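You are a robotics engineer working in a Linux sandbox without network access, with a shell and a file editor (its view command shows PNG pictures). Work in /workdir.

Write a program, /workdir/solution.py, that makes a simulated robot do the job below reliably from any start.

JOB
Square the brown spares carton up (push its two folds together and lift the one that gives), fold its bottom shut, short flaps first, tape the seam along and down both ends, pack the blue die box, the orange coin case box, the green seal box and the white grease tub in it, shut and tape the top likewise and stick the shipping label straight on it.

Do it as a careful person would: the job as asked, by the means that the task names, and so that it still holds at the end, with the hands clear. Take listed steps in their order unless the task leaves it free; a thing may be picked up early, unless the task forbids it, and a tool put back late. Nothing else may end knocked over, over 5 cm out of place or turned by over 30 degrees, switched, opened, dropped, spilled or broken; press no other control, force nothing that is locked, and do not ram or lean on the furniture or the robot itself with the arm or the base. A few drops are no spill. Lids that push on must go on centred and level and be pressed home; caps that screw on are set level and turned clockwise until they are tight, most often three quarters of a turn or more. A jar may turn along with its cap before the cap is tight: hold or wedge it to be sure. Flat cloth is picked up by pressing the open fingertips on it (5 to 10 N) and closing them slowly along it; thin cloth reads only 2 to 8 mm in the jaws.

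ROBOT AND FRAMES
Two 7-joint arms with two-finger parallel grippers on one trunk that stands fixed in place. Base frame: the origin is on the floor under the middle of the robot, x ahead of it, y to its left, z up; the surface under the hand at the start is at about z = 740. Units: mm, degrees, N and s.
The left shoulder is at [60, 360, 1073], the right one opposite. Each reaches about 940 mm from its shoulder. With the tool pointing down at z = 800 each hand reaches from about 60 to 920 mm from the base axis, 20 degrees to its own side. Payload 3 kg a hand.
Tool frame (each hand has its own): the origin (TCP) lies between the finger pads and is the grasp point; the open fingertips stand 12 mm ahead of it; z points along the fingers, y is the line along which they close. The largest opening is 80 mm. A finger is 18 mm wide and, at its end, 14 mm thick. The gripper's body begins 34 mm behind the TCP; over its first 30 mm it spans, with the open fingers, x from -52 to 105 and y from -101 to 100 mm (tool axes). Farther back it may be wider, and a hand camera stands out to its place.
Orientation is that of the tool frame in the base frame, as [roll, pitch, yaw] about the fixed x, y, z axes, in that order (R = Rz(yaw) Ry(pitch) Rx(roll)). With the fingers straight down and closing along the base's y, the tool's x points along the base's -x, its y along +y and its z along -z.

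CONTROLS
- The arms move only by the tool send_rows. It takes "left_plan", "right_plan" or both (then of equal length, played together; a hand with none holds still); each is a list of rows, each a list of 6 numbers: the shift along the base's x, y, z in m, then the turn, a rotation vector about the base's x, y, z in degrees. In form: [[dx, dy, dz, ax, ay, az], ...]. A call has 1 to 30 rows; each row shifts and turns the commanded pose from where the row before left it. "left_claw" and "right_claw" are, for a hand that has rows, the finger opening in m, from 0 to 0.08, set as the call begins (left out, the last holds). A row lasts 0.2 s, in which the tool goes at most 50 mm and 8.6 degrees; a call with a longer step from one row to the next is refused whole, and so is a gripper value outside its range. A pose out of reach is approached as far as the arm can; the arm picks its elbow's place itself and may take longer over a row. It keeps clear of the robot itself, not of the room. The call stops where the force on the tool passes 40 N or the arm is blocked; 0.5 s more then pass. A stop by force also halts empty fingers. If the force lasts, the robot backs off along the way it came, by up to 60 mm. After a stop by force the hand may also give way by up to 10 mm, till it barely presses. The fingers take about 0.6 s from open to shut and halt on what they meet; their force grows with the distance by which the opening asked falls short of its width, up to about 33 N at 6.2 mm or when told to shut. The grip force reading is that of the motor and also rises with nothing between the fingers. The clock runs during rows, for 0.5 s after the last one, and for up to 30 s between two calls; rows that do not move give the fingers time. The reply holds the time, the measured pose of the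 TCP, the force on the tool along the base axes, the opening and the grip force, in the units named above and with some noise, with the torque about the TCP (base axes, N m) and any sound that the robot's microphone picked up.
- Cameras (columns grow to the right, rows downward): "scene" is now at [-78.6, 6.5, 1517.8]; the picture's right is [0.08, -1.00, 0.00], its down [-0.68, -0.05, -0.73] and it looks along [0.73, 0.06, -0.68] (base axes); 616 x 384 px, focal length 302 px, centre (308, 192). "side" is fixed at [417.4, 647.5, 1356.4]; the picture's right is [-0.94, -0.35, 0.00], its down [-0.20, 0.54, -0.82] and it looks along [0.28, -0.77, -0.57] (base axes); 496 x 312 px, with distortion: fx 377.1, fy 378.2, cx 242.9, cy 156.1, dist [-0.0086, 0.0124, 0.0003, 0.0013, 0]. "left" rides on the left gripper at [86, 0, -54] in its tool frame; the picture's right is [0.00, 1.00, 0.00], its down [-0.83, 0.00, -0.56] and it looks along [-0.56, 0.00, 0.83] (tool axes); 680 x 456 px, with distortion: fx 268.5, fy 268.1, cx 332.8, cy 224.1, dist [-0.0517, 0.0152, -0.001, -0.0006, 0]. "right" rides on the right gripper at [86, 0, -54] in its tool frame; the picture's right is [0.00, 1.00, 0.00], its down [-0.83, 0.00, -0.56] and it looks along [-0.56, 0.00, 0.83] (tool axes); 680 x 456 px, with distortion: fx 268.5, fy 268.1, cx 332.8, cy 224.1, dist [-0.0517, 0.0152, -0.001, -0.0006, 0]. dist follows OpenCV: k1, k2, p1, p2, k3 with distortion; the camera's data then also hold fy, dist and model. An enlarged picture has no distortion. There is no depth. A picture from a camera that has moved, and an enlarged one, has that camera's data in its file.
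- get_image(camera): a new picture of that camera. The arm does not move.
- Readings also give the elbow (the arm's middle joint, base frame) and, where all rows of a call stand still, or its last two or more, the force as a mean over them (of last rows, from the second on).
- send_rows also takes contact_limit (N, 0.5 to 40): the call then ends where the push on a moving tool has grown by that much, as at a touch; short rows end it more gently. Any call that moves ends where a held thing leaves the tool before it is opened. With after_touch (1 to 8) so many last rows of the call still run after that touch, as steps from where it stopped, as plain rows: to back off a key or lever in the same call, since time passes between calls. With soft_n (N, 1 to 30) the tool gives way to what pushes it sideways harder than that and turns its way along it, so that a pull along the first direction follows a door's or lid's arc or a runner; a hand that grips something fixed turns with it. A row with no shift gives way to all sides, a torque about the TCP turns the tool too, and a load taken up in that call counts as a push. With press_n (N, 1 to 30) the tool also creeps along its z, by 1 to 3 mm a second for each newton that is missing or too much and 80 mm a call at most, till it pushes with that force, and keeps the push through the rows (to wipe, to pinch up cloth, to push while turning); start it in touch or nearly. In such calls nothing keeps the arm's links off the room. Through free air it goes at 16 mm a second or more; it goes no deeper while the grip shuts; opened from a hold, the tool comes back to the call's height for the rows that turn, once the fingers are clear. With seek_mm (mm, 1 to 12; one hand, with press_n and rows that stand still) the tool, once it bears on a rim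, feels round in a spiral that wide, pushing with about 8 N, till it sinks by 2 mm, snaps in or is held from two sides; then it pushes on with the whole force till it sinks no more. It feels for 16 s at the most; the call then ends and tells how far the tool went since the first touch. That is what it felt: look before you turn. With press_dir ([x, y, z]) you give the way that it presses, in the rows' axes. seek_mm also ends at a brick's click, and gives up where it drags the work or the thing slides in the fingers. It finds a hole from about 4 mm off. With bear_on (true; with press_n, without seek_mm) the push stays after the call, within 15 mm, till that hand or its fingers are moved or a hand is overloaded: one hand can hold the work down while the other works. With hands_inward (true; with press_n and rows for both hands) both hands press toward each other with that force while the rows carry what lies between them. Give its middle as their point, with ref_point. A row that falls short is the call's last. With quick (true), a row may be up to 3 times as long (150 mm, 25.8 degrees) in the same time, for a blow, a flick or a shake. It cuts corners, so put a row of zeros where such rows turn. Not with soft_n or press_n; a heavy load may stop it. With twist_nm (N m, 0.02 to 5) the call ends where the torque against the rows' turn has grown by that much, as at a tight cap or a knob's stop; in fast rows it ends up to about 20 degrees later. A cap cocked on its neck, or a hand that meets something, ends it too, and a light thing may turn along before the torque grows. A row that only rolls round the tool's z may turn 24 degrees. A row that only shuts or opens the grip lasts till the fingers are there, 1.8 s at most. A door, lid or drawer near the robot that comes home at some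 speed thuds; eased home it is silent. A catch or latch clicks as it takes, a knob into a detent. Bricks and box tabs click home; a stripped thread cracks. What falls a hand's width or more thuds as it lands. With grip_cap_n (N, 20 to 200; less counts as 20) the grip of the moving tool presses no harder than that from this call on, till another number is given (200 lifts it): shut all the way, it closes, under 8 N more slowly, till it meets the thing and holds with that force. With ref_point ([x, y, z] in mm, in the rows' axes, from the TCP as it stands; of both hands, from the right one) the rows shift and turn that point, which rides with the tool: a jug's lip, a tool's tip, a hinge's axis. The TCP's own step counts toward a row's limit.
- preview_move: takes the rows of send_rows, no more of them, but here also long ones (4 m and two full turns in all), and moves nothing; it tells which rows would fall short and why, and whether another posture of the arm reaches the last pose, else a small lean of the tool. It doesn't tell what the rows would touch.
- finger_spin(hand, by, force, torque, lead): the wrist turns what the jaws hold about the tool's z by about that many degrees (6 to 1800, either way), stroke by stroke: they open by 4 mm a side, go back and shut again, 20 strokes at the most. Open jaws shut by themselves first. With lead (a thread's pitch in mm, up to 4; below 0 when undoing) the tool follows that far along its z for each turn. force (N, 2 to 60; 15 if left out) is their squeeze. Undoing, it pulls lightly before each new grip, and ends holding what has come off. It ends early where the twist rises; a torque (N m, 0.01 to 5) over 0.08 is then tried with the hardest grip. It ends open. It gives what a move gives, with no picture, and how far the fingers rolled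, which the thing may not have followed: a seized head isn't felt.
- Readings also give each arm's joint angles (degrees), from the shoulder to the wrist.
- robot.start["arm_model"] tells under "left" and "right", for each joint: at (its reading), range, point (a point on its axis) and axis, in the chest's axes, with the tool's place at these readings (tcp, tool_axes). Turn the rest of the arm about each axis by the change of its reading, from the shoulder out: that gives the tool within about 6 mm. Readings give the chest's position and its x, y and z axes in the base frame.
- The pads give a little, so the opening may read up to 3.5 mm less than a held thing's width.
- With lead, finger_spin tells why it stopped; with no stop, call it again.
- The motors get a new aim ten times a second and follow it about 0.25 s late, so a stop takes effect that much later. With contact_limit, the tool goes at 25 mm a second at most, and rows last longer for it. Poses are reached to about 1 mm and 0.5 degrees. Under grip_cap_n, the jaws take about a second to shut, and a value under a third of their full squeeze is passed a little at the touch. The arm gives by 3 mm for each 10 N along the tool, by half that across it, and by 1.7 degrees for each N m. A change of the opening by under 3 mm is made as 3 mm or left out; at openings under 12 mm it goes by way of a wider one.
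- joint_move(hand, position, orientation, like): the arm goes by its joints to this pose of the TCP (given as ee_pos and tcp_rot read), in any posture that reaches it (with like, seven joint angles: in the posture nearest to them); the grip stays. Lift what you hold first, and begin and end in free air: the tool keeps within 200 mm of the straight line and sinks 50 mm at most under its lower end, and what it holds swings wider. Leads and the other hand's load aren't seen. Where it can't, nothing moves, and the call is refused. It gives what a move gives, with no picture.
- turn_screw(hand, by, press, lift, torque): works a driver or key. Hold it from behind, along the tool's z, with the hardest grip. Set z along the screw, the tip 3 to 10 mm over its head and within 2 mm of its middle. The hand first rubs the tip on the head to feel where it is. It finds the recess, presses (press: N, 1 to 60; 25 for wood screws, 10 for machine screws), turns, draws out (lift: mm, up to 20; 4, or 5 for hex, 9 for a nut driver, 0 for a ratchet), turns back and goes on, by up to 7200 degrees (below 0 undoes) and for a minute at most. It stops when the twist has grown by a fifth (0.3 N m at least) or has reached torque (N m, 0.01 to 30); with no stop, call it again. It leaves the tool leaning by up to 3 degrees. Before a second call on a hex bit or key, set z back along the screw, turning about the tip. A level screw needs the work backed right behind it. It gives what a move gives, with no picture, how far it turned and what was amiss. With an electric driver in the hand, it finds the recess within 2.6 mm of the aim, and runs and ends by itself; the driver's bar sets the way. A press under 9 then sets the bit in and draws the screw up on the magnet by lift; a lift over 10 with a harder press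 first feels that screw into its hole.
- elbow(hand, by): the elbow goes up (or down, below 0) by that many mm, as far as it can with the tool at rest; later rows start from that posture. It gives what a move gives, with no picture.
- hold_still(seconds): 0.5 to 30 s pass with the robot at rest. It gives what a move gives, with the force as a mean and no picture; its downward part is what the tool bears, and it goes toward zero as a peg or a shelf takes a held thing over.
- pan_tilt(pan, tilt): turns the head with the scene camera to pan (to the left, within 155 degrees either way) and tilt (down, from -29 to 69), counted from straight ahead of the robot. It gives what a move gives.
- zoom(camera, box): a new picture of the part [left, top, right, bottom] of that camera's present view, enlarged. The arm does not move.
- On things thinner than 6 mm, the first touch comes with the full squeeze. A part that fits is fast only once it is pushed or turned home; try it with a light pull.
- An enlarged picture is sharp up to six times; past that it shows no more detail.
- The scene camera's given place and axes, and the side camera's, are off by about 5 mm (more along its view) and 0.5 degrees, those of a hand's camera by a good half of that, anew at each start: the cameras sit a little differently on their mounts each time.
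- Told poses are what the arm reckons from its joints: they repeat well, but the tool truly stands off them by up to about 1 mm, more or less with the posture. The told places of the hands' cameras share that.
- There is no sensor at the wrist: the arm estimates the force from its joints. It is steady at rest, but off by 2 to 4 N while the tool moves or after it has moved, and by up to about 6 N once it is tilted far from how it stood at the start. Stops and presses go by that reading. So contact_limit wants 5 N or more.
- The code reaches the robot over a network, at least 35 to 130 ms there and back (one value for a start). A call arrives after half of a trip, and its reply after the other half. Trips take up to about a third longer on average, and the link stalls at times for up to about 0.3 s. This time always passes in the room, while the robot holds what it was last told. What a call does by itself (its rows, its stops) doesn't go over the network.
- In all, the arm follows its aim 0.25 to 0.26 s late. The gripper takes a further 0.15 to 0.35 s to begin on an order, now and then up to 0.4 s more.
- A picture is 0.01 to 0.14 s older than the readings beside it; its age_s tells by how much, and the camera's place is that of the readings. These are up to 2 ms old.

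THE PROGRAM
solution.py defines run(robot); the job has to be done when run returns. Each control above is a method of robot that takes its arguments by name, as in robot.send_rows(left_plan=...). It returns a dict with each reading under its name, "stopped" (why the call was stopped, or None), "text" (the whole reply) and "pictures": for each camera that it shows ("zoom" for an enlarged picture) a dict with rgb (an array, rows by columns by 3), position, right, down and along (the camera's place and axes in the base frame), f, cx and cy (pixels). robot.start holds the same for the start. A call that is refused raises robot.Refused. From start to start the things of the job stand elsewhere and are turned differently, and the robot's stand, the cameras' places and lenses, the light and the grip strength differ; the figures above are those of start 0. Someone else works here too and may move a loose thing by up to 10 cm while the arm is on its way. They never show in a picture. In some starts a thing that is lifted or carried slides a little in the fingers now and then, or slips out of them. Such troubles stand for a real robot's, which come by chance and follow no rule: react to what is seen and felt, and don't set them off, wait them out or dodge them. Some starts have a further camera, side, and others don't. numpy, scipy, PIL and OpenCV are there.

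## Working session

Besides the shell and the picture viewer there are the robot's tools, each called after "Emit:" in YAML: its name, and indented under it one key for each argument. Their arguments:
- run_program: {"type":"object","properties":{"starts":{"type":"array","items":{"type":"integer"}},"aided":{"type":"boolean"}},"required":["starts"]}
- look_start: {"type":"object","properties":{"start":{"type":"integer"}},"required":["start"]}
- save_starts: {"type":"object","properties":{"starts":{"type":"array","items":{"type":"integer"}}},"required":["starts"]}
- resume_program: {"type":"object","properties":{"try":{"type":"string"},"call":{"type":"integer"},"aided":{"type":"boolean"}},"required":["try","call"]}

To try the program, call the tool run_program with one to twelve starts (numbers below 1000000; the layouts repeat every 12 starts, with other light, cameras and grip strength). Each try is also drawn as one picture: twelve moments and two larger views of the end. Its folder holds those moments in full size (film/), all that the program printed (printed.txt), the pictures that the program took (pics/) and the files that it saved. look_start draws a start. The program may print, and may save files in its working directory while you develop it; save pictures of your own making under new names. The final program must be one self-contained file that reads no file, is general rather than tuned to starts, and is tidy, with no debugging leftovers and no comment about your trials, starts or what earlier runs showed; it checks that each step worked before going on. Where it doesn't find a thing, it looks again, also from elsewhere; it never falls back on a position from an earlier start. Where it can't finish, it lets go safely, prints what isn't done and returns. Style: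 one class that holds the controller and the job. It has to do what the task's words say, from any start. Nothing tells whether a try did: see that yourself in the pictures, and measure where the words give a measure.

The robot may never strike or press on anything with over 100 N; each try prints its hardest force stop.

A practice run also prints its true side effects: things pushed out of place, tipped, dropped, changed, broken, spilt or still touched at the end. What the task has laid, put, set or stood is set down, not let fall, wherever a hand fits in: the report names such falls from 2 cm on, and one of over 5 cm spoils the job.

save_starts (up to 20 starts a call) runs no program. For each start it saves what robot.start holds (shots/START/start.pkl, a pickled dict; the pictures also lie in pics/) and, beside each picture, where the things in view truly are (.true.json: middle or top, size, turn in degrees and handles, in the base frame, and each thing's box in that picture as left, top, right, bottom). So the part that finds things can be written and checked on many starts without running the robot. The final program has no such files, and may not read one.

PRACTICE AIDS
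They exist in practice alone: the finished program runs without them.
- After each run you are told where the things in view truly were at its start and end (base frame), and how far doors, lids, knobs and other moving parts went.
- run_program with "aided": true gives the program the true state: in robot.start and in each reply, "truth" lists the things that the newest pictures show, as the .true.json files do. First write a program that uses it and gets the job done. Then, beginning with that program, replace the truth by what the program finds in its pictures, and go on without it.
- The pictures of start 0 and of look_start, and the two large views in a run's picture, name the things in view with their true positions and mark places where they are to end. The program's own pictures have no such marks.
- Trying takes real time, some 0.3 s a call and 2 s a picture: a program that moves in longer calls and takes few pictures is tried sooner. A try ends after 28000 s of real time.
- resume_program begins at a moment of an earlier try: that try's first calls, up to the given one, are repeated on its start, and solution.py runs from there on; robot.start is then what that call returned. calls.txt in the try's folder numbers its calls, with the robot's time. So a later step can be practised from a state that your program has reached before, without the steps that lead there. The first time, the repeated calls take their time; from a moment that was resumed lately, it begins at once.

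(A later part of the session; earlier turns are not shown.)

```bash
cd /workdir/v2; cat c_eyes.py d_carton.py
```

```text
    # ------------------------------------------------------------------ eyes

    def look(self, hand):
        """A picture of a hand's camera: its place, and its colours as logarithms relative to the table's."""
        picture = self.call('get_image', camera=hand)['pictures'][hand]
        axes = np.column_stack([picture['right'], picture['down'], picture['along']])
        focal, centre = vec(picture['f'], picture.get('fy', picture['f'])), vec(picture['cx'], picture['cy'])
        lens = np.array([[focal[0], 0, centre[0]], [0, focal[1], centre[1]], [0, 0, 1]])
        rgb = cv2.undistort(np.asarray(picture['rgb'], np.float32), lens, vec(*picture.get('dist', [0] * 5)))
        logs = np.log(cv2.GaussianBlur(rgb, (0, 0), 0.7) + 6)
        tones = logs[..., 0] - logs[..., 1], logs[..., 2] - logs[..., 1], logs.mean(axis=2)
        view = SimpleNamespace(origin=picture['position'] + axes @ self.mount[hand], axes=axes, focal=focal,
                               centre=centre, rgb=rgb, light=tones[2], hand=self.pose(hand))
        point, rotation = view.hand
        gap = self.opening(hand) / 2
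        finger = np.vstack([block((-11, 11), (gap - 1, gap + 16), (12,)), block((-13, 13), (gap + 2, gap + 28), (-34,))])
        parts = [finger, finger * (1, -1, 1), block((-22, 22), (-100, 100), (-33, -40))]
        view.open = silhouette(view, [part @ rotation.T + point for part in parts]) == 0
        grid = block(range(600, 950, 8), range(-650, 450, 8), (TABLE,))
        values = np.column_stack([sample(view, tone, grid) for tone in tones])
        grey = values[np.abs(values[:, :2] - self.table_tone[hand][:2]).max(axis=1) < 0.16]
        if len(grey) > 300:
            self.table_tone[hand] = np.median(grey, axis=0)
        view.red, view.blue, view.light = (tone - np.float32(base) for tone, base in zip(tones, self.table_tone[hand]))
        return view

    def calibrate(self, hand, view):
        """Finds how the camera sits on its mount, from the outlines of the black pads of the open fingers."""
        point, rotation = view.hand
        slopes = [cv2.Sobel(cv2.GaussianBlur(view.light, (0, 0), 1), -1, *order) / 8 for order in ((1, 0), (0, 1))]
        outline = np.array([(9, 0.5, 9.2), (9, 9.8, 9.2), (9, 9.8, -5.8), (-9, 9.8, -5.8), (-9, 1, -5.8)])
        outline[:, 1] += self.opening(hand) / 2
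        expected, found, reach = [], [], 40
        for side in (1, -1):
            corners = project(view, outline * (1, side, 1) @ rotation.T + point)
            votes = 0
            for first, last in zip(corners, corners[1:]):
                outward = side * unit(last - first)[::-1] * (1, -1)
                contrast = np.clip(slopes[0] * outward[0] + slopes[1] * outward[1], -0.12, 0.12).astype(np.float32)
                for pixel in np.linspace(first, last, 14)[1:-1]:
                    votes = votes + cv2.getRectSubPix(contrast, (2 * reach + 1,) * 2, tuple(map(float, pixel)))
            peak = np.unravel_index(np.argmax(cv2.GaussianBlur(votes, (0, 0), 0.8)), votes.shape)
            expected.append(corners.mean(axis=0) - view.centre)
            found.append(expected[-1] + peak[::-1] - reach)
        depth = (rotation @ outline.mean(axis=0) + point - view.origin) @ view.axes[:, 2]
        true_depth = depth * (expected[0] - expected[1])[0] / (found[0] - found[1])[0]
        aside = (np.mean(expected, axis=0) * depth - np.mean(found, axis=0) * true_depth) / view.focal
        offset = vec(*aside, depth - true_depth)
        if abs((found[0] - found[1])[1]) > 6 or np.abs(offset).max() > 15:
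            return None
        self.mount[hand] = offset
        return offset

    @staticmethod
    def edge_in(view):
        """Where the table's front edge passes the work place, or None."""
        xs, ys = np.arange(440, 700.0), np.arange(WORK_Y - 500, WORK_Y + 200, 10.0)
        grid = block(xs, ys, (TABLE,)).reshape(len(xs), len(ys), 3)
        table = cv2.blur(np.nan_to_num(sample(view, evidence(view, 'table'), grid)), (1, 15))
        step = table[16:] - table[:-16]

        def strength(row, slope):
            rows = np.clip(row + np.round(slope * (ys - WORK_Y)).astype(int), 0, len(step) - 1)
            return step[rows, range(len(ys))].mean()

        best, row = max((strength(row, slope), row) for row in range(len(step)) for slope in np.linspace(-0.1, 0.1, 21))
        return xs[row + 8] if best > 0.6 else None

    @staticmethod
    def search(views, seeds, materials, shape, yaws, least, within, scatter=0):
        """Fits the shape to the materials, on a patch of the material seeds: (grade, x, y, yaw), grade 0 if none."""
        maps = [filled(np.maximum(filled(evidence(view, seeds), seeds in GOODS), evidence(view, *materials))) * view.open
                for view in views]
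        middles = [part.mean(axis=0) for part in shape]
        offsets = block((0, -scatter, scatter), (0, -scatter, scatter), (0,)) if scatter else [np.zeros(3)]
        points = [point for point in blobs(views[0], evidence(views[0], seeds), TABLE + middles[0][2], least) if within(point)]
        results = [(0, 0, 0, 0)]
        for point in points[:3]:
            starts = [(*(point + offset - turn(Z, yaw) @ middle)[:2], yaw) for yaw in yaws for middle in middles for offset in offsets]
            start = max(starts, key=lambda start: covered(views, maps, placed(shape, *start)))
            values, grade = fit(views, maps, lambda *place: placed(shape, *place), start, (8, 8, 8))
            parts = placed(shape, *values)
            if (covered(views, [evidence(view, seeds) > 0 for view in views], parts) > 40
                    and all(covered(views, maps, [part]) > 40 for part in parts)):
                results.append((grade, *values))
        return max(results)

    def find(self, what, hand, spots, finder):
        """Looks down from each of the spots in turn (None: from where the hand is) till finder has a result."""
        for spot in spots:
            if spot is not None:
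                self.swing(hand, spot, 180, claw=80)
            result = finder(self.look(hand))
            if result is not None:
                return result
        raise RuntimeError(f'cannot find the {what}')

    def survey(self):
        """Calibrates the hands' cameras and finds the table's edge, the label, the carton and the goods."""
        spots = {hand: [vec(650 + dx, WORK_Y + 280 * side + dy, TABLE + 320 + dz)
                        for dx, dy, dz in ((0, 0, 0), (60, -90 * side, -20), (-50, 70 * side, 30), (70, 90 * side, -40))]
                 for hand, side in HANDS.items()}
        self.move({hand: [(at_height(self.aim[hand][0], TABLE + 320), None), (spots[hand][0], DOWN)] for hand in HANDS},
                  claws=dict.fromkeys(HANDS, 80), rest=2)
        for hand in HANDS:
            spots[hand][0] = None
            self.find('pads of the fingers', hand, spots[hand], lambda view: self.calibrate(hand, view))
        self.edge = self.find('edge of the table', 'right', spots['right'], self.edge_in)
        self.see_flat(spots['right'])
        self.carton_block = 75, (376, 252, 12)
        self.overview = self.look('left')
        self.label = self.find('label', 'left', spots['left'], self.label_in)
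        for colour in GOODS:
            self.see_goods(colour, spots['left'])

    def on_table(self, point):
        return self.edge - 10 < point[0] < self.edge + 420

    def see_flat(self, spots):
        def finder(view):
            grade, *place = self.search([view], 'card', ['card'], FLAT, range(-150, -29, 10), 20000, self.on_table)
            return place if grade > 0.85 else None

        x, y, self.yaw = self.find('flat carton', 'right', spots, finder)
        self.mid = vec(x, y, TABLE)

    def label_in(self, view):
        """The point on the label's middle line where its stiff end begins, and the way that it points."""
        grade, x, y, yaw = self.search([view], 'white', ['white'], label(LABEL_HEIGHT), range(-60, 61, 15), 3000,
                                       lambda point: self.on_table(point) and -200 < point[1] < 450)
        way = heading(wrap(yaw, 180))
        return (vec(x, y, LABEL_HEIGHT) - LABEL_FOLD * way, way) if grade > 0.8 else None

    def watch(self, height):
        """Takes both hands to either side of the carton, above height, and returns their views."""
        self.home(*HANDS, claw=80, then={hand: at_height(self.mid + vec(-20, 185 * side, 0), height + 85)
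                                         for hand, side in HANDS.items()})
        self.views = [self.look(hand) for hand in HANDS]
        return self.views

    def see_carton(self, views, shape, extras=(), steps=()):
        """Fits shape(*extras) to the card in the views; on success moves mid and yaw and returns the extras."""
        maps = [filled(evidence(view, 'card', 'tape')) * view.open for view in views]
        for dx, dy, turned in ((0, 0, 0), (0, 70, 25), (0, -70, -25), (70, 0, -25), (-70, 0, 25), (0, 0, 60), (0, 0, -60)):
            start = self.mid[0] + dx, self.mid[1] + dy, self.yaw + turned, *extras
            values, grade = fit(views, maps, lambda x, y, yaw, *more: placed(shape(*more), x, y, yaw), start, (12, 12, 5, *steps))
            self.last = grade
            if grade > 0.8:
                self.mid, self.yaw = vec(*values[:2], TABLE), self.yaw + wrap(values[2] - self.yaw, 180)
                return list(values[3:])
        return None

    def see_standing(self, rim, short=0, long=0):
        """Measures the standing carton and returns the angles of its long flaps; it must be as expected."""
        for lift in (0, 70):
            views = self.watch(rim + FLAP * cos(short if abs(long) > 45 else 0) + lift)
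            if long == 90:
                angles = self.see_carton(views, lambda: standing(rim, 90, 90, 90))
            else:
                angles = self.see_carton(views, lambda *angles: standing(rim, short, *angles), (long, long, 0), (8, 8, 6))
            if angles is not None:
                self.flaps = angles[:2]
                self.carton_block = 0, (LENGTH + 8, WIDTH + 8, rim - TABLE + FLAP * cos(short))
                return self.flaps
        raise RuntimeError('the carton does not stand as it should')

    def handle_in_hand(self):
        """Measures how far the gun has pivoted and slid along the fingers; False if its handle is not where it should be.

        A handle that has pivoted right up to the camera darkens the top of the picture, the farther the closer it is.
        """
        view = self.look('right')
        point, rotation = view.hand
        middle = np.log(view.rgb[:340, int(view.centre[0]) - 20:int(view.centre[0]) + 20, 0].mean(axis=1) + 6)
        dark_rows = np.argmax(middle[6:] - middle[:-6]) + 3
        if dark_rows > 150 and middle[dark_rows + 2] - middle[:dark_rows - 3].mean() > 0.8:
            self.gun_droop, self.gun_shift[2] = np.interp(dark_rows, [170, 295], [13.2, 18.2]), 1.5
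            return True
        slope = np.gradient(cv2.GaussianBlur(view.rgb[..., 0] - view.rgb[..., 1], (0, 0), 1), axis=1)
        rows, edges = np.linspace(10, 280, 46), []
        for side in (1, -1):
            sharpness = np.sqrt(np.maximum(side * slope, 0))
            ends = view.centre[0] - side * vec(135, 75)
            for reach, step in ((95, 1.5), (2, 0.2)):
                options = ends + block(span(-reach, reach, step), span(-reach, reach, step) * 0.6, (0,))[:, :2]
                columns = np.linspace(*options.T, len(rows)).T
                scores = map_coordinates(sharpness, [np.broadcast_to(rows, columns.shape), columns], order=1).mean(axis=1)
                ends = options[np.argmax(scores)]
            edges.append(ends)
        rays = [view.axes @ np.append((vec(column, row) - view.centre) / view.focal, 1)
                for column, row in zip(np.mean(edges, axis=0), rows[[0, -1]])]
        depths = HANDLE_WIDTH * view.focal[0] / (edges[1] - edges[0])
        x, _, z = ((view.origin + rays * depths[:, None] - point) @ rotation).T
        line = np.polyfit(x, z, 1)
        droop, depth = -np.degrees(np.arctan(line[0])), line[1] + 13.5
        sound = -10 < droop < 20 and abs(depth) < 14
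        self.gun_droop, self.gun_shift[2] = (droop, depth) if sound else (15, 0)
        return sound
    # ------------------------------------------------------------------ squaring

    def drag_flat(self):
        """Slides the flat carton under two fingertips to where both hands can work on it."""
        target = vec(self.edge + WORK_INSET, WORK_Y - 10, TABLE)

        def over(share, turned, height):
            yaw = self.yaw + (-90 - self.yaw) * turned
            point = self.mid + (target - self.mid) * share + 100 * heading(yaw) + height * Z
            return point, turn(Z, yaw + 90) @ DOWN

        self.go('right', over(0, 0, 70), (*over(0, 0, 30), 20), (*over(0, 0, 20), 4), claw=80, rest=1)
        self.go('right', over(0.7, 0.3, 20), over(1, 1, 20), step=12, spin=3, rest=1)
        self.shift('right', 200 * Z)
        self.mid, self.yaw = target, -90

    def open_flat(self):
        """Pushes the folds together, lifts the right one and leans the tube over so that it stays square."""
        mid, u, v = self.mid, self.along, self.across
        hinge = mid + u * LENGTH / 2 + BOARD * Z
        upright = turn(v, 14) @ turn(Z, self.yaw + 90) @ DOWN

        def lifter(angle, push=0.0, sink=0.0):
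            fold = hinge + WIDTH * (u * cos(angle) + Z * sin(angle))
            fold = fold - push * unit(fold - hinge + LENGTH * u) + Z * (np.interp(angle, [90, 130], [2, 5]) - sink)
            return fold - upright @ vec(0, -40, 12), upright

        def stop(angle, push):
            lean = np.interp(angle, [15, 60], [2.5, 27])
            rotation = turn(v, -lean) @ turn(Z, self.yaw) @ DOWN
            give = max(0.0, 75 * (cos(77) / sin(77) - cos(angle) / sin(angle)))
            point = mid - u * (LENGTH / 2 - push + give) - rotation @ vec(-9, 0, 9)
            return at_height(point, TABLE + 0.8 + 12 * cos(lean) + 8 * sin(lean)), rotation

        clear = {'left': stop(2, -10), 'right': lifter(2, -10)}
        if not self.move({hand: [(p + 120 * Z, r), (p + 40 * Z, r), (p + 16 * Z, r, 12), (p, r, 2.5)]
                          for hand, (p, r) in clear.items()}, claws={'left': 0, 'right': 80}):
            return
        self.move({'left': [stop(2, 8)], 'right': [lifter(2, 8)]}, step=2, rest=1)
        angles = (8, 15, 25, 45, 60, 70, 80, 90, 100)
        pushes = np.interp(angles, [8, 15, 25, 45, 80], [8, 7, 5, 3, 2])
        self.move({'left': [stop(a, push) for a, push in zip(angles, pushes)],
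                   'right': [lifter(a, push, np.interp(a, [45, 90], [0, 6])) for a, push in zip(angles, pushes)]},
                  step=6, spin=3)
        point = self.aim['left'][0]
        self.go('left', (point - 30 * u + 5 * Z, None, 10), (point - 190 * u + 170 * Z - 60 * v, None))
        self.go('right', *[(*lifter(a, 0, np.interp(a, [100, 130], [6, 4])), 12 if a < 127 else 3)
                           for a in (110, 118, 126, 133)], rest=18)
        self.go('right', *[(*lifter(a), 14) for a in range(125, 70, -10)], (lifter(75)[0] + 30 * u + 60 * Z, None))

    # ------------------------------------------------------------------ turning the carton

    def carry_between_hands(self, poses, outward, apart=25):
        """Shuts both hands on the carton at the first poses, follows the others, sets it down and lets go."""
        def near(hand, gap, height=0):
            point, rotation = poses[hand][0]
            return point + gap * outward[hand][0] + height * Z, rotation

        self.move({hand: [near(hand, apart + 25, 170), near(hand, apart + 5, 20), (*near(hand, apart), 15)]
                   for hand in HANDS}, claws=dict.fromkeys(HANDS, 44))
        self.move({hand: [near(hand, 0)] for hand in HANDS}, step=4, rest=1)
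        self.move({hand: poses[hand][1:] for hand in HANDS}, step=15, spin=6, rest=1)
        paths = {}
        for hand in HANDS:
            point, out = self.aim[hand][0], outward[hand][1]
            paths[hand] = [(point + 12 * out, None, 4), (point + 55 * out + 30 * Z, None, 25),
                           (point + 80 * out + 220 * Z, None)]
        self.move(paths)

    def stand_up(self):
        """Turns the lying tube by a quarter so that the flaps that faced the robot are on top."""
        u, v = self.along, self.across
        half_height, half_depth = WIDTH / 2 + BOARD, HEIGHT / 2 + FLAP
        centre = self.mid + half_height * Z
        target = vec(self.edge + WORK_INSET + 10, WORK_Y, TABLE)
        poses, outward = {}, {}
        for hand, side in HANDS.items():
            out = -side * u
            rotation = frame(-out * cos(15) + v * sin(15), -v)
            point = self.mid + 110 * Z + out * (LENGTH / 2 + BOARD - 5) - rotation @ vec(8, 0, 12)
            poses[hand], outward[hand] = [(point, rotation)], (out, out)
            for angle in (0, 10, 20, 30, 45, 60, 70, 80, 90):
                swing = turn(-u, angle)
                middle = at_height(centre + (target - centre) * angle / 90,
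                                   TABLE + half_height * cos(angle) + half_depth * sin(angle) + 12)
                poses[hand].append((middle + swing @ (point - centre), swing @ rotation))
            poses[hand].append((poses[hand][-1][0] - 13 * Z, None, 3))
        self.carry_between_hands(poses, outward)
        self.mid = target

    def swing_round(self):
        """Pinches the near long flap and turns the carton on the table till its seam points at the robot."""
        target = vec(self.edge + WORK_INSET, WORK_Y, TABLE)
        rotation = frame(-Z, self.along)
        pinch = at_height(self.mid - self.across * (WIDTH + BOARD) / 2, RIM_INVERTED + FLAP - 14)
        self.go('right', (pinch + 70 * Z, rotation), (pinch, None, 15), claw=50)
        self.grip('right', 0, grip_cap_n=200)
        path = []
        for share in np.linspace(0, 1, 7)[1:]:
            swing = turn(Z, (WORK_YAW - self.yaw) * share)
            path.append((self.mid + (target - self.mid) * share + swing @ (pinch - self.mid), swing @ rotation))
        self.go('right', *path, step=14, spin=6, rest=1)
        self.grip('right', 40)
        self.shift('right', 70 * Z)
        self.mid, self.yaw = target, WORK_YAW

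    def turn_over(self):
        """Lifts the carton by its long walls and turns it end over end onto its taped bottom."""
        top, grip_height = RIM_INVERTED + BOARD, TABLE + 112
        centre = at_height(self.mid, (TABLE + top) / 2)
        target = vec(self.edge + WORK_INSET, WORK_Y, centre[2])
        poses, outward = {}, {}
        for hand, side in HANDS.items():
            out = side * self.across
            touch = at_height(self.mid, grip_height) + out * (WIDTH / 2 + BOARD - 5)

            def held(angle, lift):
                dip = np.interp(angle, [0, 90, 180], [8, 0, -18])
                rotation = frame(-out * cos(dip) - Z * sin(dip), -Z)
                point = touch - rotation[:, 2] * 12 + out * 8 * abs(sin(dip))
                swing = turn(Z, (WORK_YAW - self.yaw) * angle / 180) @ turn(self.across, angle)
                rise = (LENGTH / 2 + BOARD) * sin(angle) + (centre[2] - TABLE) * (abs(cos(angle)) - 1) + lift
                return centre + (target - centre) * angle / 180 + rise * Z + swing @ (point - centre), swing @ rotation

            poses[hand] = [held(0, 0), *[held(angle, 14) for angle in range(0, 181, 15)], (*held(180, -1), 3)]
            outward[hand] = out, side * heading(WORK_YAW + 90)
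        self.carry_between_hands(poses, outward)
        self.mid, self.yaw = at_height(target, TABLE), WORK_YAW

    # ------------------------------------------------------------------ flaps

    def on_flap(self, hinge, inward, angle, radius, rotation, corners, gap):
        """The pose in which the nearest of the fingertip's corners (tool axes) touches a flap.

        The flap stands on hinge and leans inward by angle. The tip lies radius from the hinge and gap from the
        flap's inner face: outside the flap if gap is positive.
        """
        up = inward * sin(angle) + Z * cos(angle)
        normal = np.sign(gap) * (Z * sin(angle) - inward * cos(angle))
        corners = np.array(corners, float) @ rotation.T
        tip = corners.mean(axis=0)
        return hinge + up * radius + normal * (abs(gap) + tip @ normal - (corners @ normal).min()) - tip, rotation

    def fold_short_flaps(self, rim):
        """Bends both short flaps far in with one finger each, so that they spring back to level."""
        def press(hand, angle, back=0.0):
            side = HANDS[hand]
            inward = side * self.along
            tilt, lean = (np.interp(angle, [60, 140], [25, 14]), 0) if hand == 'left' else (np.interp(angle, [30, 110], [-8, 0]), 18)
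            rotation = turn(self.along, lean) @ frame(inward * sin(tilt) - Z * cos(tilt), side * self.across)
            hinge = at_height(self.mid - inward * LENGTH / 2, rim - BOARD) + self.across * lean
            finger = np.sign(rotation[:, 1] @ inward)
            corners = [(x, finger * y, 13) for x in (-8, 8) for y in (40, 54)]
            radius = np.interp(angle, [0, 90, 135], [52, 45, 34])
            return self.on_flap(hinge, inward, angle, radius, rotation, corners, BOARD + back)

        ready = {hand: press(hand, 0, 16) for hand in HANDS}
        self.move({hand: [(p + 70 * Z, r), (p, r, 20)] for hand, (p, r) in ready.items()},
                  claws=dict.fromkeys(HANDS, 80))
        self.move({hand: [press(hand, angle) for angle in span(0, 165, 11)] for hand in HANDS}, step=6, rest=22)
        self.move({hand: [*[(*press(hand, angle), 10) for angle in span(140, 70, 18)],
                          (press(hand, 70)[0] + 110 * Z, None)] for hand in HANDS})

    def on_long_flap(self, hand, rim, angle, tilt, gap, radius=48, ahead=0):
        inward = -HANDS[hand] * self.across
        rotation = frame(inward * sin(tilt) - Z * cos(tilt), -inward * cos(tilt) - Z * sin(tilt))
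        hinge = at_height(self.mid - inward * WIDTH / 2 + ahead * self.along, rim)
        return self.on_flap(hinge, inward, angle, radius, rotation, [(-9, 0, 12), (9, 0, 12)], gap)

    def spread_long_flaps(self):
        """Bends both long flaps outward till they stay out of the way of a hand in the carton."""
        def press(hand, angle, back=0.0):
            return self.on_long_flap(hand, RIM_UPRIGHT, angle, 20, -0.1 - back, 54)

        ready = {hand: press(hand, 0, 16) for hand in HANDS}
        self.move({hand: [(p + 70 * Z, r), (p, r, 15)] for hand, (p, r) in ready.items()},
                  claws=dict.fromkeys(HANDS, 60))
        self.move({hand: [press(hand, angle) for angle in span(0, -130, 11)] for hand in HANDS}, step=7, rest=15)
        self.move({hand: [*[(*press(hand, angle), 12) for angle in span(-115, -60, 18)],
                          (press(hand, -60)[0] + 110 * Z, None)] for hand in HANDS})

    def fold_long_flaps(self, rim):
        """Brings both long flaps down onto the short ones and leaves the left hand holding them; False if they jam."""
        def press(hand, angle, back=0.0):
            tilt = np.interp(angle, [-80, -10], [70, 25])
            return self.on_long_flap(hand, rim, angle, tilt, BOARD + back, ahead=50 if hand == 'right' else 20)

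        paths, start = {}, min(*self.flaps, 0)
        for hand, side in HANDS.items():
            point, rotation = press(hand, start, 22)
            aside = point + side * self.across * (50 if start < -20 else 0)
            paths[hand] = [(aside + 90 * Z, rotation), (aside, None, 25), (point, None, 12)]
        self.move(paths, claws=dict.fromkeys(HANDS, 60))
        self.move({hand: [press(hand, angle) for angle in span(start, 0, 10)] for hand in HANDS}, step=6)
        if not self.move({hand: [press(hand, angle) for angle in (10, 20, 30, 40)] for hand in HANDS}, step=4, contact_limit=18):
            self.move({hand: [press(hand, 0, 12)] for hand in HANDS}, step=6)
            return False
        self.move({hand: [press(hand, angle) for angle in span(50, 92, 11)] for hand in HANDS}, step=6, rest=10)
        self.go('left', *[(*press('left', angle), 10) for angle in (75, 60, 45, 30)],
                (press('left', 30)[0] + 60 * Z + 30 * self.across, None))
        self.hold_seam(rim)
        return True

    def hold_seam(self, rim):
        """Folds the left flap again with one finger of the left hand, whose other finger takes over the right flap."""
        rotation = frame(sin(20) * self.along - cos(20) * Z, -self.along)
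        hinge = at_height(self.mid + self.across * WIDTH / 2 - 90 * self.along, rim)

        def press(angle, back=0.0):
            corners = [(x, y, 12) for x in (-9, 9) for y in (25, 39)]
            point, _ = self.on_flap(hinge, -self.across, angle, WIDTH / 2 - 32, rotation, corners, BOARD + back)
            return point - Z * np.interp(angle, [45, 90], [0, 6.5]), rotation

        self.go('left', (press(20, 10)[0] + 70 * Z + 50 * self.across, rotation), (press(20, 10)[0] + 50 * Z, None),
                (*press(20, 10), 12), claw=50)
        self.need(self.go('left', *[press(angle) for angle in span(20, 90, 10)], step=4, rest=1), 'the long flaps do not go down')
        self.go('right', (self.aim['right'][0] + 12 * Z, None, 6), (self.aim['right'][0] + 90 * Z - 90 * self.across, None))
        self.seam_held = True
```

```bash
cd /workdir/v2; cat f_goods.py
```

```text
    # ------------------------------------------------------------------ goods

    def goods_in(self, views, colour, within):
        """One of the goods on the table: its point, yaw and size, or None. From two views it may lie on any side."""
        length, width, height = GOODS[colour]
        if colour == 'red':
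            sizes = [GOODS[colour]] * 3
            fits = [self.search(views, colour, [colour], LID, [0], 500, within)]
            if len(views) > 1 and fits[0][0] < 0.8:
                fits = [(0,)] + [self.search(views, colour, [colour, 'white'], tub, range(-180, 180, 20), 100, within, 16)
                                 for tub in TUBS]
        else:
            sizes = [(length, width, height), (length, height, width), (width, height, length)]
            fits = [self.search(views, colour, [colour, 'white'], box(size), range(-90, 90, 20), 300, within, 18)
                    for size in sizes[:1 if len(views) == 1 else 3]]
        index = np.argmax([grade + 0.02 * (index == 0) for index, (grade, *_) in enumerate(fits)])
        grade, *place = fits[index]
        self.last = [f[0] for f in fits]
        if grade > (0.72 if len(views) == 1 else 0.5):
            return SimpleNamespace(point=at_height(place, TABLE), yaw=place[2], size=sizes[index], flat=index == 0,
                                   round=colour == 'red')
        return None

    def see_goods(self, colour, spots=None, hand='left'):
        """Finds one of the goods, near where it was last if it has been seen before."""
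        last, views = self.goods.get(colour), []

        def within(point):
            near = np.linalg.norm((point - last.point)[:2]) < 130 * (len(views) + 0.2) if last else point[1] < 420
            return self.on_table(point) and near and point[1] > -300

        def finder(view):
            views.insert(0, view)
            upright = self.goods_in([view], colour, within) if last is None or last.flat else None
            return upright or (self.goods_in(views[:2], colour, within) if len(views) > 1 else None)

        if spots is None:
            above = vec(min(last.point[0] - 30, 690), last.point[1], TABLE + 230)
            spots = [None, above + vec(0, 60 * HANDS[hand], 0), above + vec(-40, -60 * HANDS[hand], 20), above + vec(-60, 90, 80)]
        self.goods[colour] = self.find(NAMES[colour], hand, spots, finder)
        return self.goods[colour]

    def obstacles(self, but=None):
        """The feeder, the leaflet, the carton and the other goods, as blocks on the table."""
        fold, way = self.label
        things = [SimpleNamespace(point=at_height(fold + 34 * way, TABLE), yaw=bearing(way), size=(146, 122, 76)),
                  SimpleNamespace(point=vec(self.edge + 520, -180, TABLE), yaw=0, size=(200, 600, 270))]
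        if self.carton_block:
            offset, size = self.carton_block
            things.append(SimpleNamespace(point=self.mid + offset * self.along, yaw=self.yaw, size=size))
        return things + [thing for colour, thing in self.goods.items() if colour != but]

    def has_room(self, colour, point, camera, tilt, opening=80, roll=0):
        points = np.vstack([HAND, fingers(opening)]) @ tilted(camera, tilt, roll).T + point
        return not hits(points, self.obstacles(colour), 4) and points[:, 2].min() > TABLE + 1

    def make_way(self, hand):
        """Draws the other hand aside, unless it is there already."""
        other, = set(HANDS) - {hand}
        if HANDS[other] * self.aim[other][0][1] < 380:
            self.rise(other, TABLE + 200)
            self.swing(other, vec(600, 460 * HANDS[other], TABLE + 300), 180)

    def hover(self, hand, colour, plan):
        """Goes above the pose that plan makes of one of the goods, till a new look leaves that pose unchanged."""
        pose = plan(self.goods[colour])
        for _ in range(4):
            if pose is None:
                break
            old_pose, old = pose, self.goods[colour]
            self.make_way(hand)
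            self.rise(hand, TABLE + 150)
            self.swing(hand, at_height(pose.point, max(pose.point[2] + 85, TABLE + 150)), pose.camera, pose.tilt, pose.roll, claw=80)
            self.go(hand, (pose.point + 85 * Z, None), rest=1)
            new = self.see_goods(colour, hand=hand)
            turned = 0 if new.round else wrap(new.yaw - old.yaw, 180)
            if np.linalg.norm(new.point - old.point) < 4 and abs(turned) < 4 and new.size == old.size:
                pose.point, pose.camera = pose.point + new.point - old.point, pose.camera + turned
            else:
                pose = plan(new)
            if pose and np.linalg.norm(pose.point - old_pose.point) < 25 and abs(pose.camera - old_pose.camera) < 25:
                self.swing(hand, pose.point + 85 * Z, pose.camera, pose.tilt, pose.roll)
                return pose
        return None

    def pick(self, hand, colour, plan):
        """Takes one of the goods by the grasp that plan makes of it, and returns that grasp.

        Returns None, with the hand empty and raised, if there is no grasp or it has failed.
        """
        grasp = self.hover(hand, colour, plan)
        if grasp is None:
            return None
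        self.go(hand, (grasp.point + 42 * Z, None, 20), claw=grasp.opening)
        self.go(hand, (grasp.point, None, 5), contact_limit=12, rest=1)
        slack = 14 if self.goods[colour].round else 5
        if np.linalg.norm(self.pose(hand)[0] - grasp.point) < 6 and abs(self.grip(hand, 0, grip_cap_n=200) - grasp.width) < slack:
            self.load, self.dropped = (hand, colour), False
            return grasp
        self.grip(hand, 80)
        self.rise(hand, TABLE + 150)
        self.see_goods(colour, hand=hand)
        return None

    def rise(self, hand, z):
        point = self.aim[hand][0]
        return point[2] >= z or self.go(hand, (point + min(20, z - point[2]) * Z, None, 10), (at_height(point, z), None))

    def lower(self, hand, point):
        """Lowers what the hand holds till it rests; returns False if it has met something well above point."""
        for limit in (7, 11):
            slow = at_height(point, min(point[2] + 16, self.aim[hand][0][2]))
            self.go(hand, (slow, None, 5), (point - 4 * Z, None, 3), contact_limit=limit, rest=1)
            if self.dropped or self.pose(hand)[0][2] < point[2] + 12:
                return True
        return False

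    def release(self, hand):
        self.grip(hand, min(80, max(self.opening(hand) + 15, 52)))
        self.load = None

    def lost(self, hand, colour):
        """Whether what the hand held has slipped out; if so, it is taken to lie below the hand."""
        if self.opening(hand) > 20 and not self.dropped:
            return False
        self.load, self.dropped = None, False
        self.goods[colour].point, self.goods[colour].flat = at_height(self.pose(hand)[0], TABLE), False
        self.grip(hand, 80)
        return True

    def wish(self, hand, colour):
        """Where the left hand parks one of the goods, and where the right hand passes it on."""
        return vec(self.edge + 85, PARKING[colour] if hand == 'left' else 90, TABLE)

    def free_places(self, colour, wish):
        """Places on the bare table with room for one of the goods, nearest to wish first."""
        bare = evidence(self.overview, 'table')
        others = self.obstacles(colour)
        places = block(self.edge + vec(85, 60, 120, 150, 175), np.arange(60, 620, 10), (TABLE,))
        for place in sorted(places, key=lambda p: np.linalg.norm((p - wish) * (1.5, 1, 0))):
            area = cloud((-42, 42), (-38, 38), (1, 1)) + place
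            clutter = place[1] > 380 and np.mean(sample(self.overview, bare, area) < 0) > 0.3
            if (wish[1] < PARKING_FROM or place[1] >= PARKING_FROM) and not clutter and not hits(area, others, 0):
                yield place

    def parking_grasp(self, hand, colour, thing, wish):
        """The easiest way for a hand to take one of the goods and to put it near wish, lying and turned for packing."""
        length, width, height = thing.size
        tip_over = 60 * (height > LYING)
        square = WORK_YAW - 90 if not PACKING[colour][0] else WORK_YAW
        if thing.round:
            grips = [(0, camera, width, 0) for camera in range(-60, 405, 15)]
        else:
            grips = [(abs(skew) + 25 * (side % 2), thing.yaw + 90 * side + skew, thing.size[1 - side % 2], square + 90 * side)
                     for side in range(-3, 7) for skew in (0, -18, 18) if side % 2 == 0 or length < 72 and not skew]
        options = [(cost + 1.2 * tilt + 0.15 * abs(camera - 190), camera, tilt, across, ending)
                   for cost, camera, across, ending in grips for tilt in (0, 15, 30, 45) if tilt - tip_over > -35]
        places = None
        for _, camera, tilt, across, ending in sorted(options):
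            point = thing.point + max(height - 16, 17.5 + 3 * (tilt > 0)) * Z
            opening = min(80, across + 28)
            if not (self.reaches(hand, point, camera, tilt) and self.has_room(colour, point, camera, tilt, opening)):
                continue
            places = places or list(itertools.islice(self.free_places(colour, wish), 60))[::4]
            endings = [camera, 180, 90, 0, 360] if thing.round else sorted(ending + 180 * np.arange(-4, 4), key=lambda e: abs(e - camera))
            for place, end in itertools.product(places, endings):
                goal, lean = at_height(place, point[2] - tip_over / 4), tilt - tip_over
                if self.reaches(hand, goal, end, lean) and self.has_room(colour, goal, end, lean, min(80, across + 14)):
                    return SimpleNamespace(point=point, camera=camera, tilt=tilt, roll=0, width=across, opening=opening,
                                           goal=goal, end=end, lean=lean)
        return None

    def touch_for(self, hand, colour, spots, stretch=708):
        """The easiest posture in which the shut fingertips have reach and room to press on all the spots, or None."""
        for camera, tilt, roll in TOUCH_POSTURES:
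            tips = block((-9, 9), (-14, 14), (12,)) @ tilted(camera, tilt, roll).T
            points = spots - tips[tips[:, 2] < tips[:, 2].min() + 0.1].mean(axis=0)
            if all(self.reaches(hand, p, camera, tilt, roll, stretch) and self.has_room(colour, p, camera, tilt, 0, roll) for p in points):
                return SimpleNamespace(point=points[0], camera=camera, tilt=tilt, roll=roll, way=points)
        return None

    def sliding_touch(self, hand, colour, thing):
        """A way to slide one of the goods under the shut fingertips to where it can be gripped."""
        length, width, height = thing.size
        others = self.obstacles(colour)
        outline = drum(0, 0, 24, (1,)) if thing.round else cloud((-length / 2, length / 2), (-width / 2, width / 2), (1, 1))
        outline = outline @ turn(Z, thing.yaw).T + thing.point
        directions = 180, 155, 205, 168, 192, 130, 230, 105, 255, 270, 90
        for (near_end, stretch), distance, direction in itertools.product(((False, 708), (True, 717)), (70, 100, 45, 150), directions):
            offset = distance * heading(direction)
            moved = SimpleNamespace(**{**vars(thing), 'point': thing.point + offset})
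            if (moved.point[0] < self.edge + 50 or any(hits(outline + offset * share, others, -2) for share in (0.4, 0.7))
                    or hits(outline + offset, others, 3)
                    or not any(self.parking_grasp(other, colour, moved, self.wish(other, colour)) for other in HANDS)):
                continue
            spot = -5 * heading(direction)
            if near_end:
                inset = np.multiply(thing.size, 0.5) - 11
                spot = turn(Z, thing.yaw) @ (inset * heading(direction - thing.yaw))
            touch = self.touch_for(hand, colour, thing.point + spot + (height - 3) * Z + np.outer((0, 0.5, 1), offset), stretch)
            if touch:
                touch.offset = offset
                return touch
        return None

    def slide_goods(self, hand, colour):
        """Draws one of the goods out of a tight spot; returns False if this hand has no way to."""
        if self.sliding_touch(hand, colour, self.goods[colour]) is None:
            return False
        touch = self.hover(hand, colour, lambda thing: self.sliding_touch(hand, colour, thing))
        if touch:
            self.go(hand, (touch.point + 40 * Z, None, 20), (touch.point + 10 * Z, None, 10), claw=0)
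            if self.go(hand, (touch.point, None, 2), (touch.point + touch.offset, None, 6), rest=1):
                self.goods[colour].point = self.goods[colour].point + touch.offset
            self.rise(hand, TABLE + 150)
            self.grip(hand, 80)
            self.see_goods(colour, hand=hand)
        return True

    def carry_height(self, colour, grasp):
        """The least lift at which the hand and its load pass over everything on the way."""
        load = cloud((-45, 45), (-45, 45), (0, 0))
        for lift in (30, 58, 95):
            for share in np.linspace(0, 1, 14):
                point = grasp.point + (grasp.goal - grasp.point) * share + lift * Z
                camera = grasp.camera + (grasp.end - grasp.camera) * share
                points = np.vstack([HAND @ tilted(camera, grasp.tilt).T + point, load + at_height(point, TABLE + lift - 8)])
                if hits(points, self.obstacles(colour), 6):
                    break
            else:
                break
        return lift

    def shift_goods(self, hand, colour, wish):
        """Stands one of the goods near wish; returns False if this hand has no way to take it."""
        def plan(thing):
            return self.parking_grasp(hand, colour, thing, wish)

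        if plan(self.goods[colour]) is None:
            return False
        grasp = self.pick(hand, colour, plan)
        if grasp:
            lift = self.carry_height(colour, grasp) * Z
            if self.rise(hand, (grasp.point + lift)[2]) or not self.dropped:
                self.swing(hand, at_height(grasp.goal, grasp.point[2]) + lift, grasp.end, grasp.lean, step=35)
            if not self.lost(hand, colour):
                self.lower(hand, grasp.goal)
                self.release(hand)
                self.goods[colour].point = at_height(grasp.goal, TABLE)
            self.go(hand, (self.aim[hand][0] + 30 * Z, None, 15), (at_height(self.aim[hand][0], TABLE + 150), None), rest=2)
            self.see_goods(colour, hand=hand)
        return True

    def clear_goods(self):
        """Stands the goods in a row on the left, out of the way of the hands that work on the carton."""
        def carry(hand, colour):
            return self.shift_goods(hand, colour, self.wish(hand, colour))

        for _ in range(18):
            waiting = sorted((colour for colour, thing in self.goods.items() if thing.point[1] < PARKING_FROM - 15),
                             key=lambda colour: -self.goods[colour].point[1])
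            if not waiting:
                return
            for means, hand in itertools.product((carry, self.slide_goods), HANDS):
                if any(means(hand, colour) for colour in waiting if hand == 'left' or self.goods[colour].point[1] < 60):
                    break
            else:
                raise RuntimeError('neither hand can take the ' + NAMES[waiting[0]])
        raise RuntimeError('the goods cannot be moved aside')

    def packing_grasp(self, colour, thing):
        """The grasp that packing needs, with the camera on the right, or None if the thing does not allow it."""
        long_side, tilt, _, off, depth, _ = PACKING[colour]
        ideal = 270 + WORK_YAW
        camera = ideal if thing.round else ideal + wrap(thing.yaw + 90 * long_side - ideal, 180)
        point = thing.point + (thing.size[2] - depth) * Z + off * heading(camera)
        ready = thing.size[2] < LYING and (thing.point - self.mid) @ self.across > 300
        if ready and self.reaches('left', point, camera, tilt) and self.has_room(colour, point, camera, tilt):
            return SimpleNamespace(point=point, camera=camera, tilt=tilt, roll=0, width=thing.size[0 if long_side else 1], opening=80)

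    def in_carton(self, colour):
        """Where one of the goods lies in the carton (along the seam, to the left of it), or None.

        Glare can wash a colour out, so there is a second look from another side.
        """
        z = FLOOR + self.packed_height.get(PACKING[colour][5], 0) + GOODS[colour][2]
        for ahead, aside in ((0, 25), (-45, 85)):
            spot = at_height(self.mid + ahead * self.along + aside * self.across, RIM_UPRIGHT + FLAP + 70)
            self.go('left', (spot, tilted(270 + self.yaw, PACKING[colour][1])), claw=80, rest=2)
            view = self.look('left')
            for point in blobs(view, evidence(view, colour), z, 250):
                u, v = (point - self.mid) @ self.along, (point - self.mid) @ self.across
                if abs(u) < LENGTH / 2 - 10 and abs(v) < WIDTH / 2:
                    return u, v
        return None

    def pack_one(self, colour):
        """Lays one of the goods in its place in the carton; returns whether it is in there.

        If its way down is blocked, it is put back on the table once, for another look at the carton. A thing that
        has been let go inside counts as packed even if its colour doesn't show, as that of an upturned tub doesn't.
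        """
        _, tilt, slot, off, depth, below = PACKING[colour]
        if self.packing_grasp(colour, self.goods[colour]) is None:
            moved = self.shift_goods('left', colour, vec(self.edge + 85, 400, TABLE)) or self.slide_goods('left', colour)
            self.need(moved, 'cannot take the ' + NAMES[colour])
            return False
        grasp = self.pick('left', colour, lambda thing: self.packing_grasp(colour, thing))
        if grasp is None:
            return False
        height = self.goods[colour].size[2]
        goal = at_height(self.mid + (slot - off) * self.across, FLOOR + self.packed_height.get(below, 0) + height - depth)
        level, rotation = RIM_UPRIGHT + FLAP + 30, tilted(270 + self.yaw, tilt)
        way = [(grasp.point + 65 * Z, self.aim['left'][1]), (at_height(self.mid + 230 * self.across, level), rotation),
               (at_height(goal, level), rotation)]
        self.go('left', (grasp.point + 20 * Z, None, 10), *way, step=35, rest=1)
        laid = not self.lost('left', colour)
        if laid:
            self.go('left', (at_height(goal, level - 35), None, 15))
            if not self.lower('left', goal) and colour not in self.blocked:
                self.blocked.add(colour)
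                self.go('left', (*way[2], 12), *way[1::-1], step=35, rest=1)
                laid = False
                if not self.lost('left', colour):
                    self.lower('left', grasp.point)
            self.release('left')
            self.go('left', (at_height(self.aim['left'][0], level - 40), None, 12))
        self.go('left', (at_height(self.aim['left'][0], level + 40), None))
        place = self.in_carton(colour) or ((0, slot) if laid else None)
        self.go('left', (at_height(self.mid + 355 * self.across, level + 40), None))
        if place is None:
            self.see_goods(colour)
            return False
        self.packed_height[colour] = height if np.hypot(place[0], place[1] - slot) < 35 else 0
        del self.goods[colour]
        return True

    def pack(self):
        """Packs the goods one by one, and measures the carton anew whenever one has not gone straight in."""
        for colour in PACKING:
            for _ in range(8):
                if self.pack_one(colour):
                    break
                self.see_standing(RIM_UPRIGHT, 0, min(self.flaps))
            else:
                raise RuntimeError(f'the {NAMES[colour]} does not get into the carton')
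        self.see_standing(RIM_UPRIGHT, 0, min(self.flaps))
```

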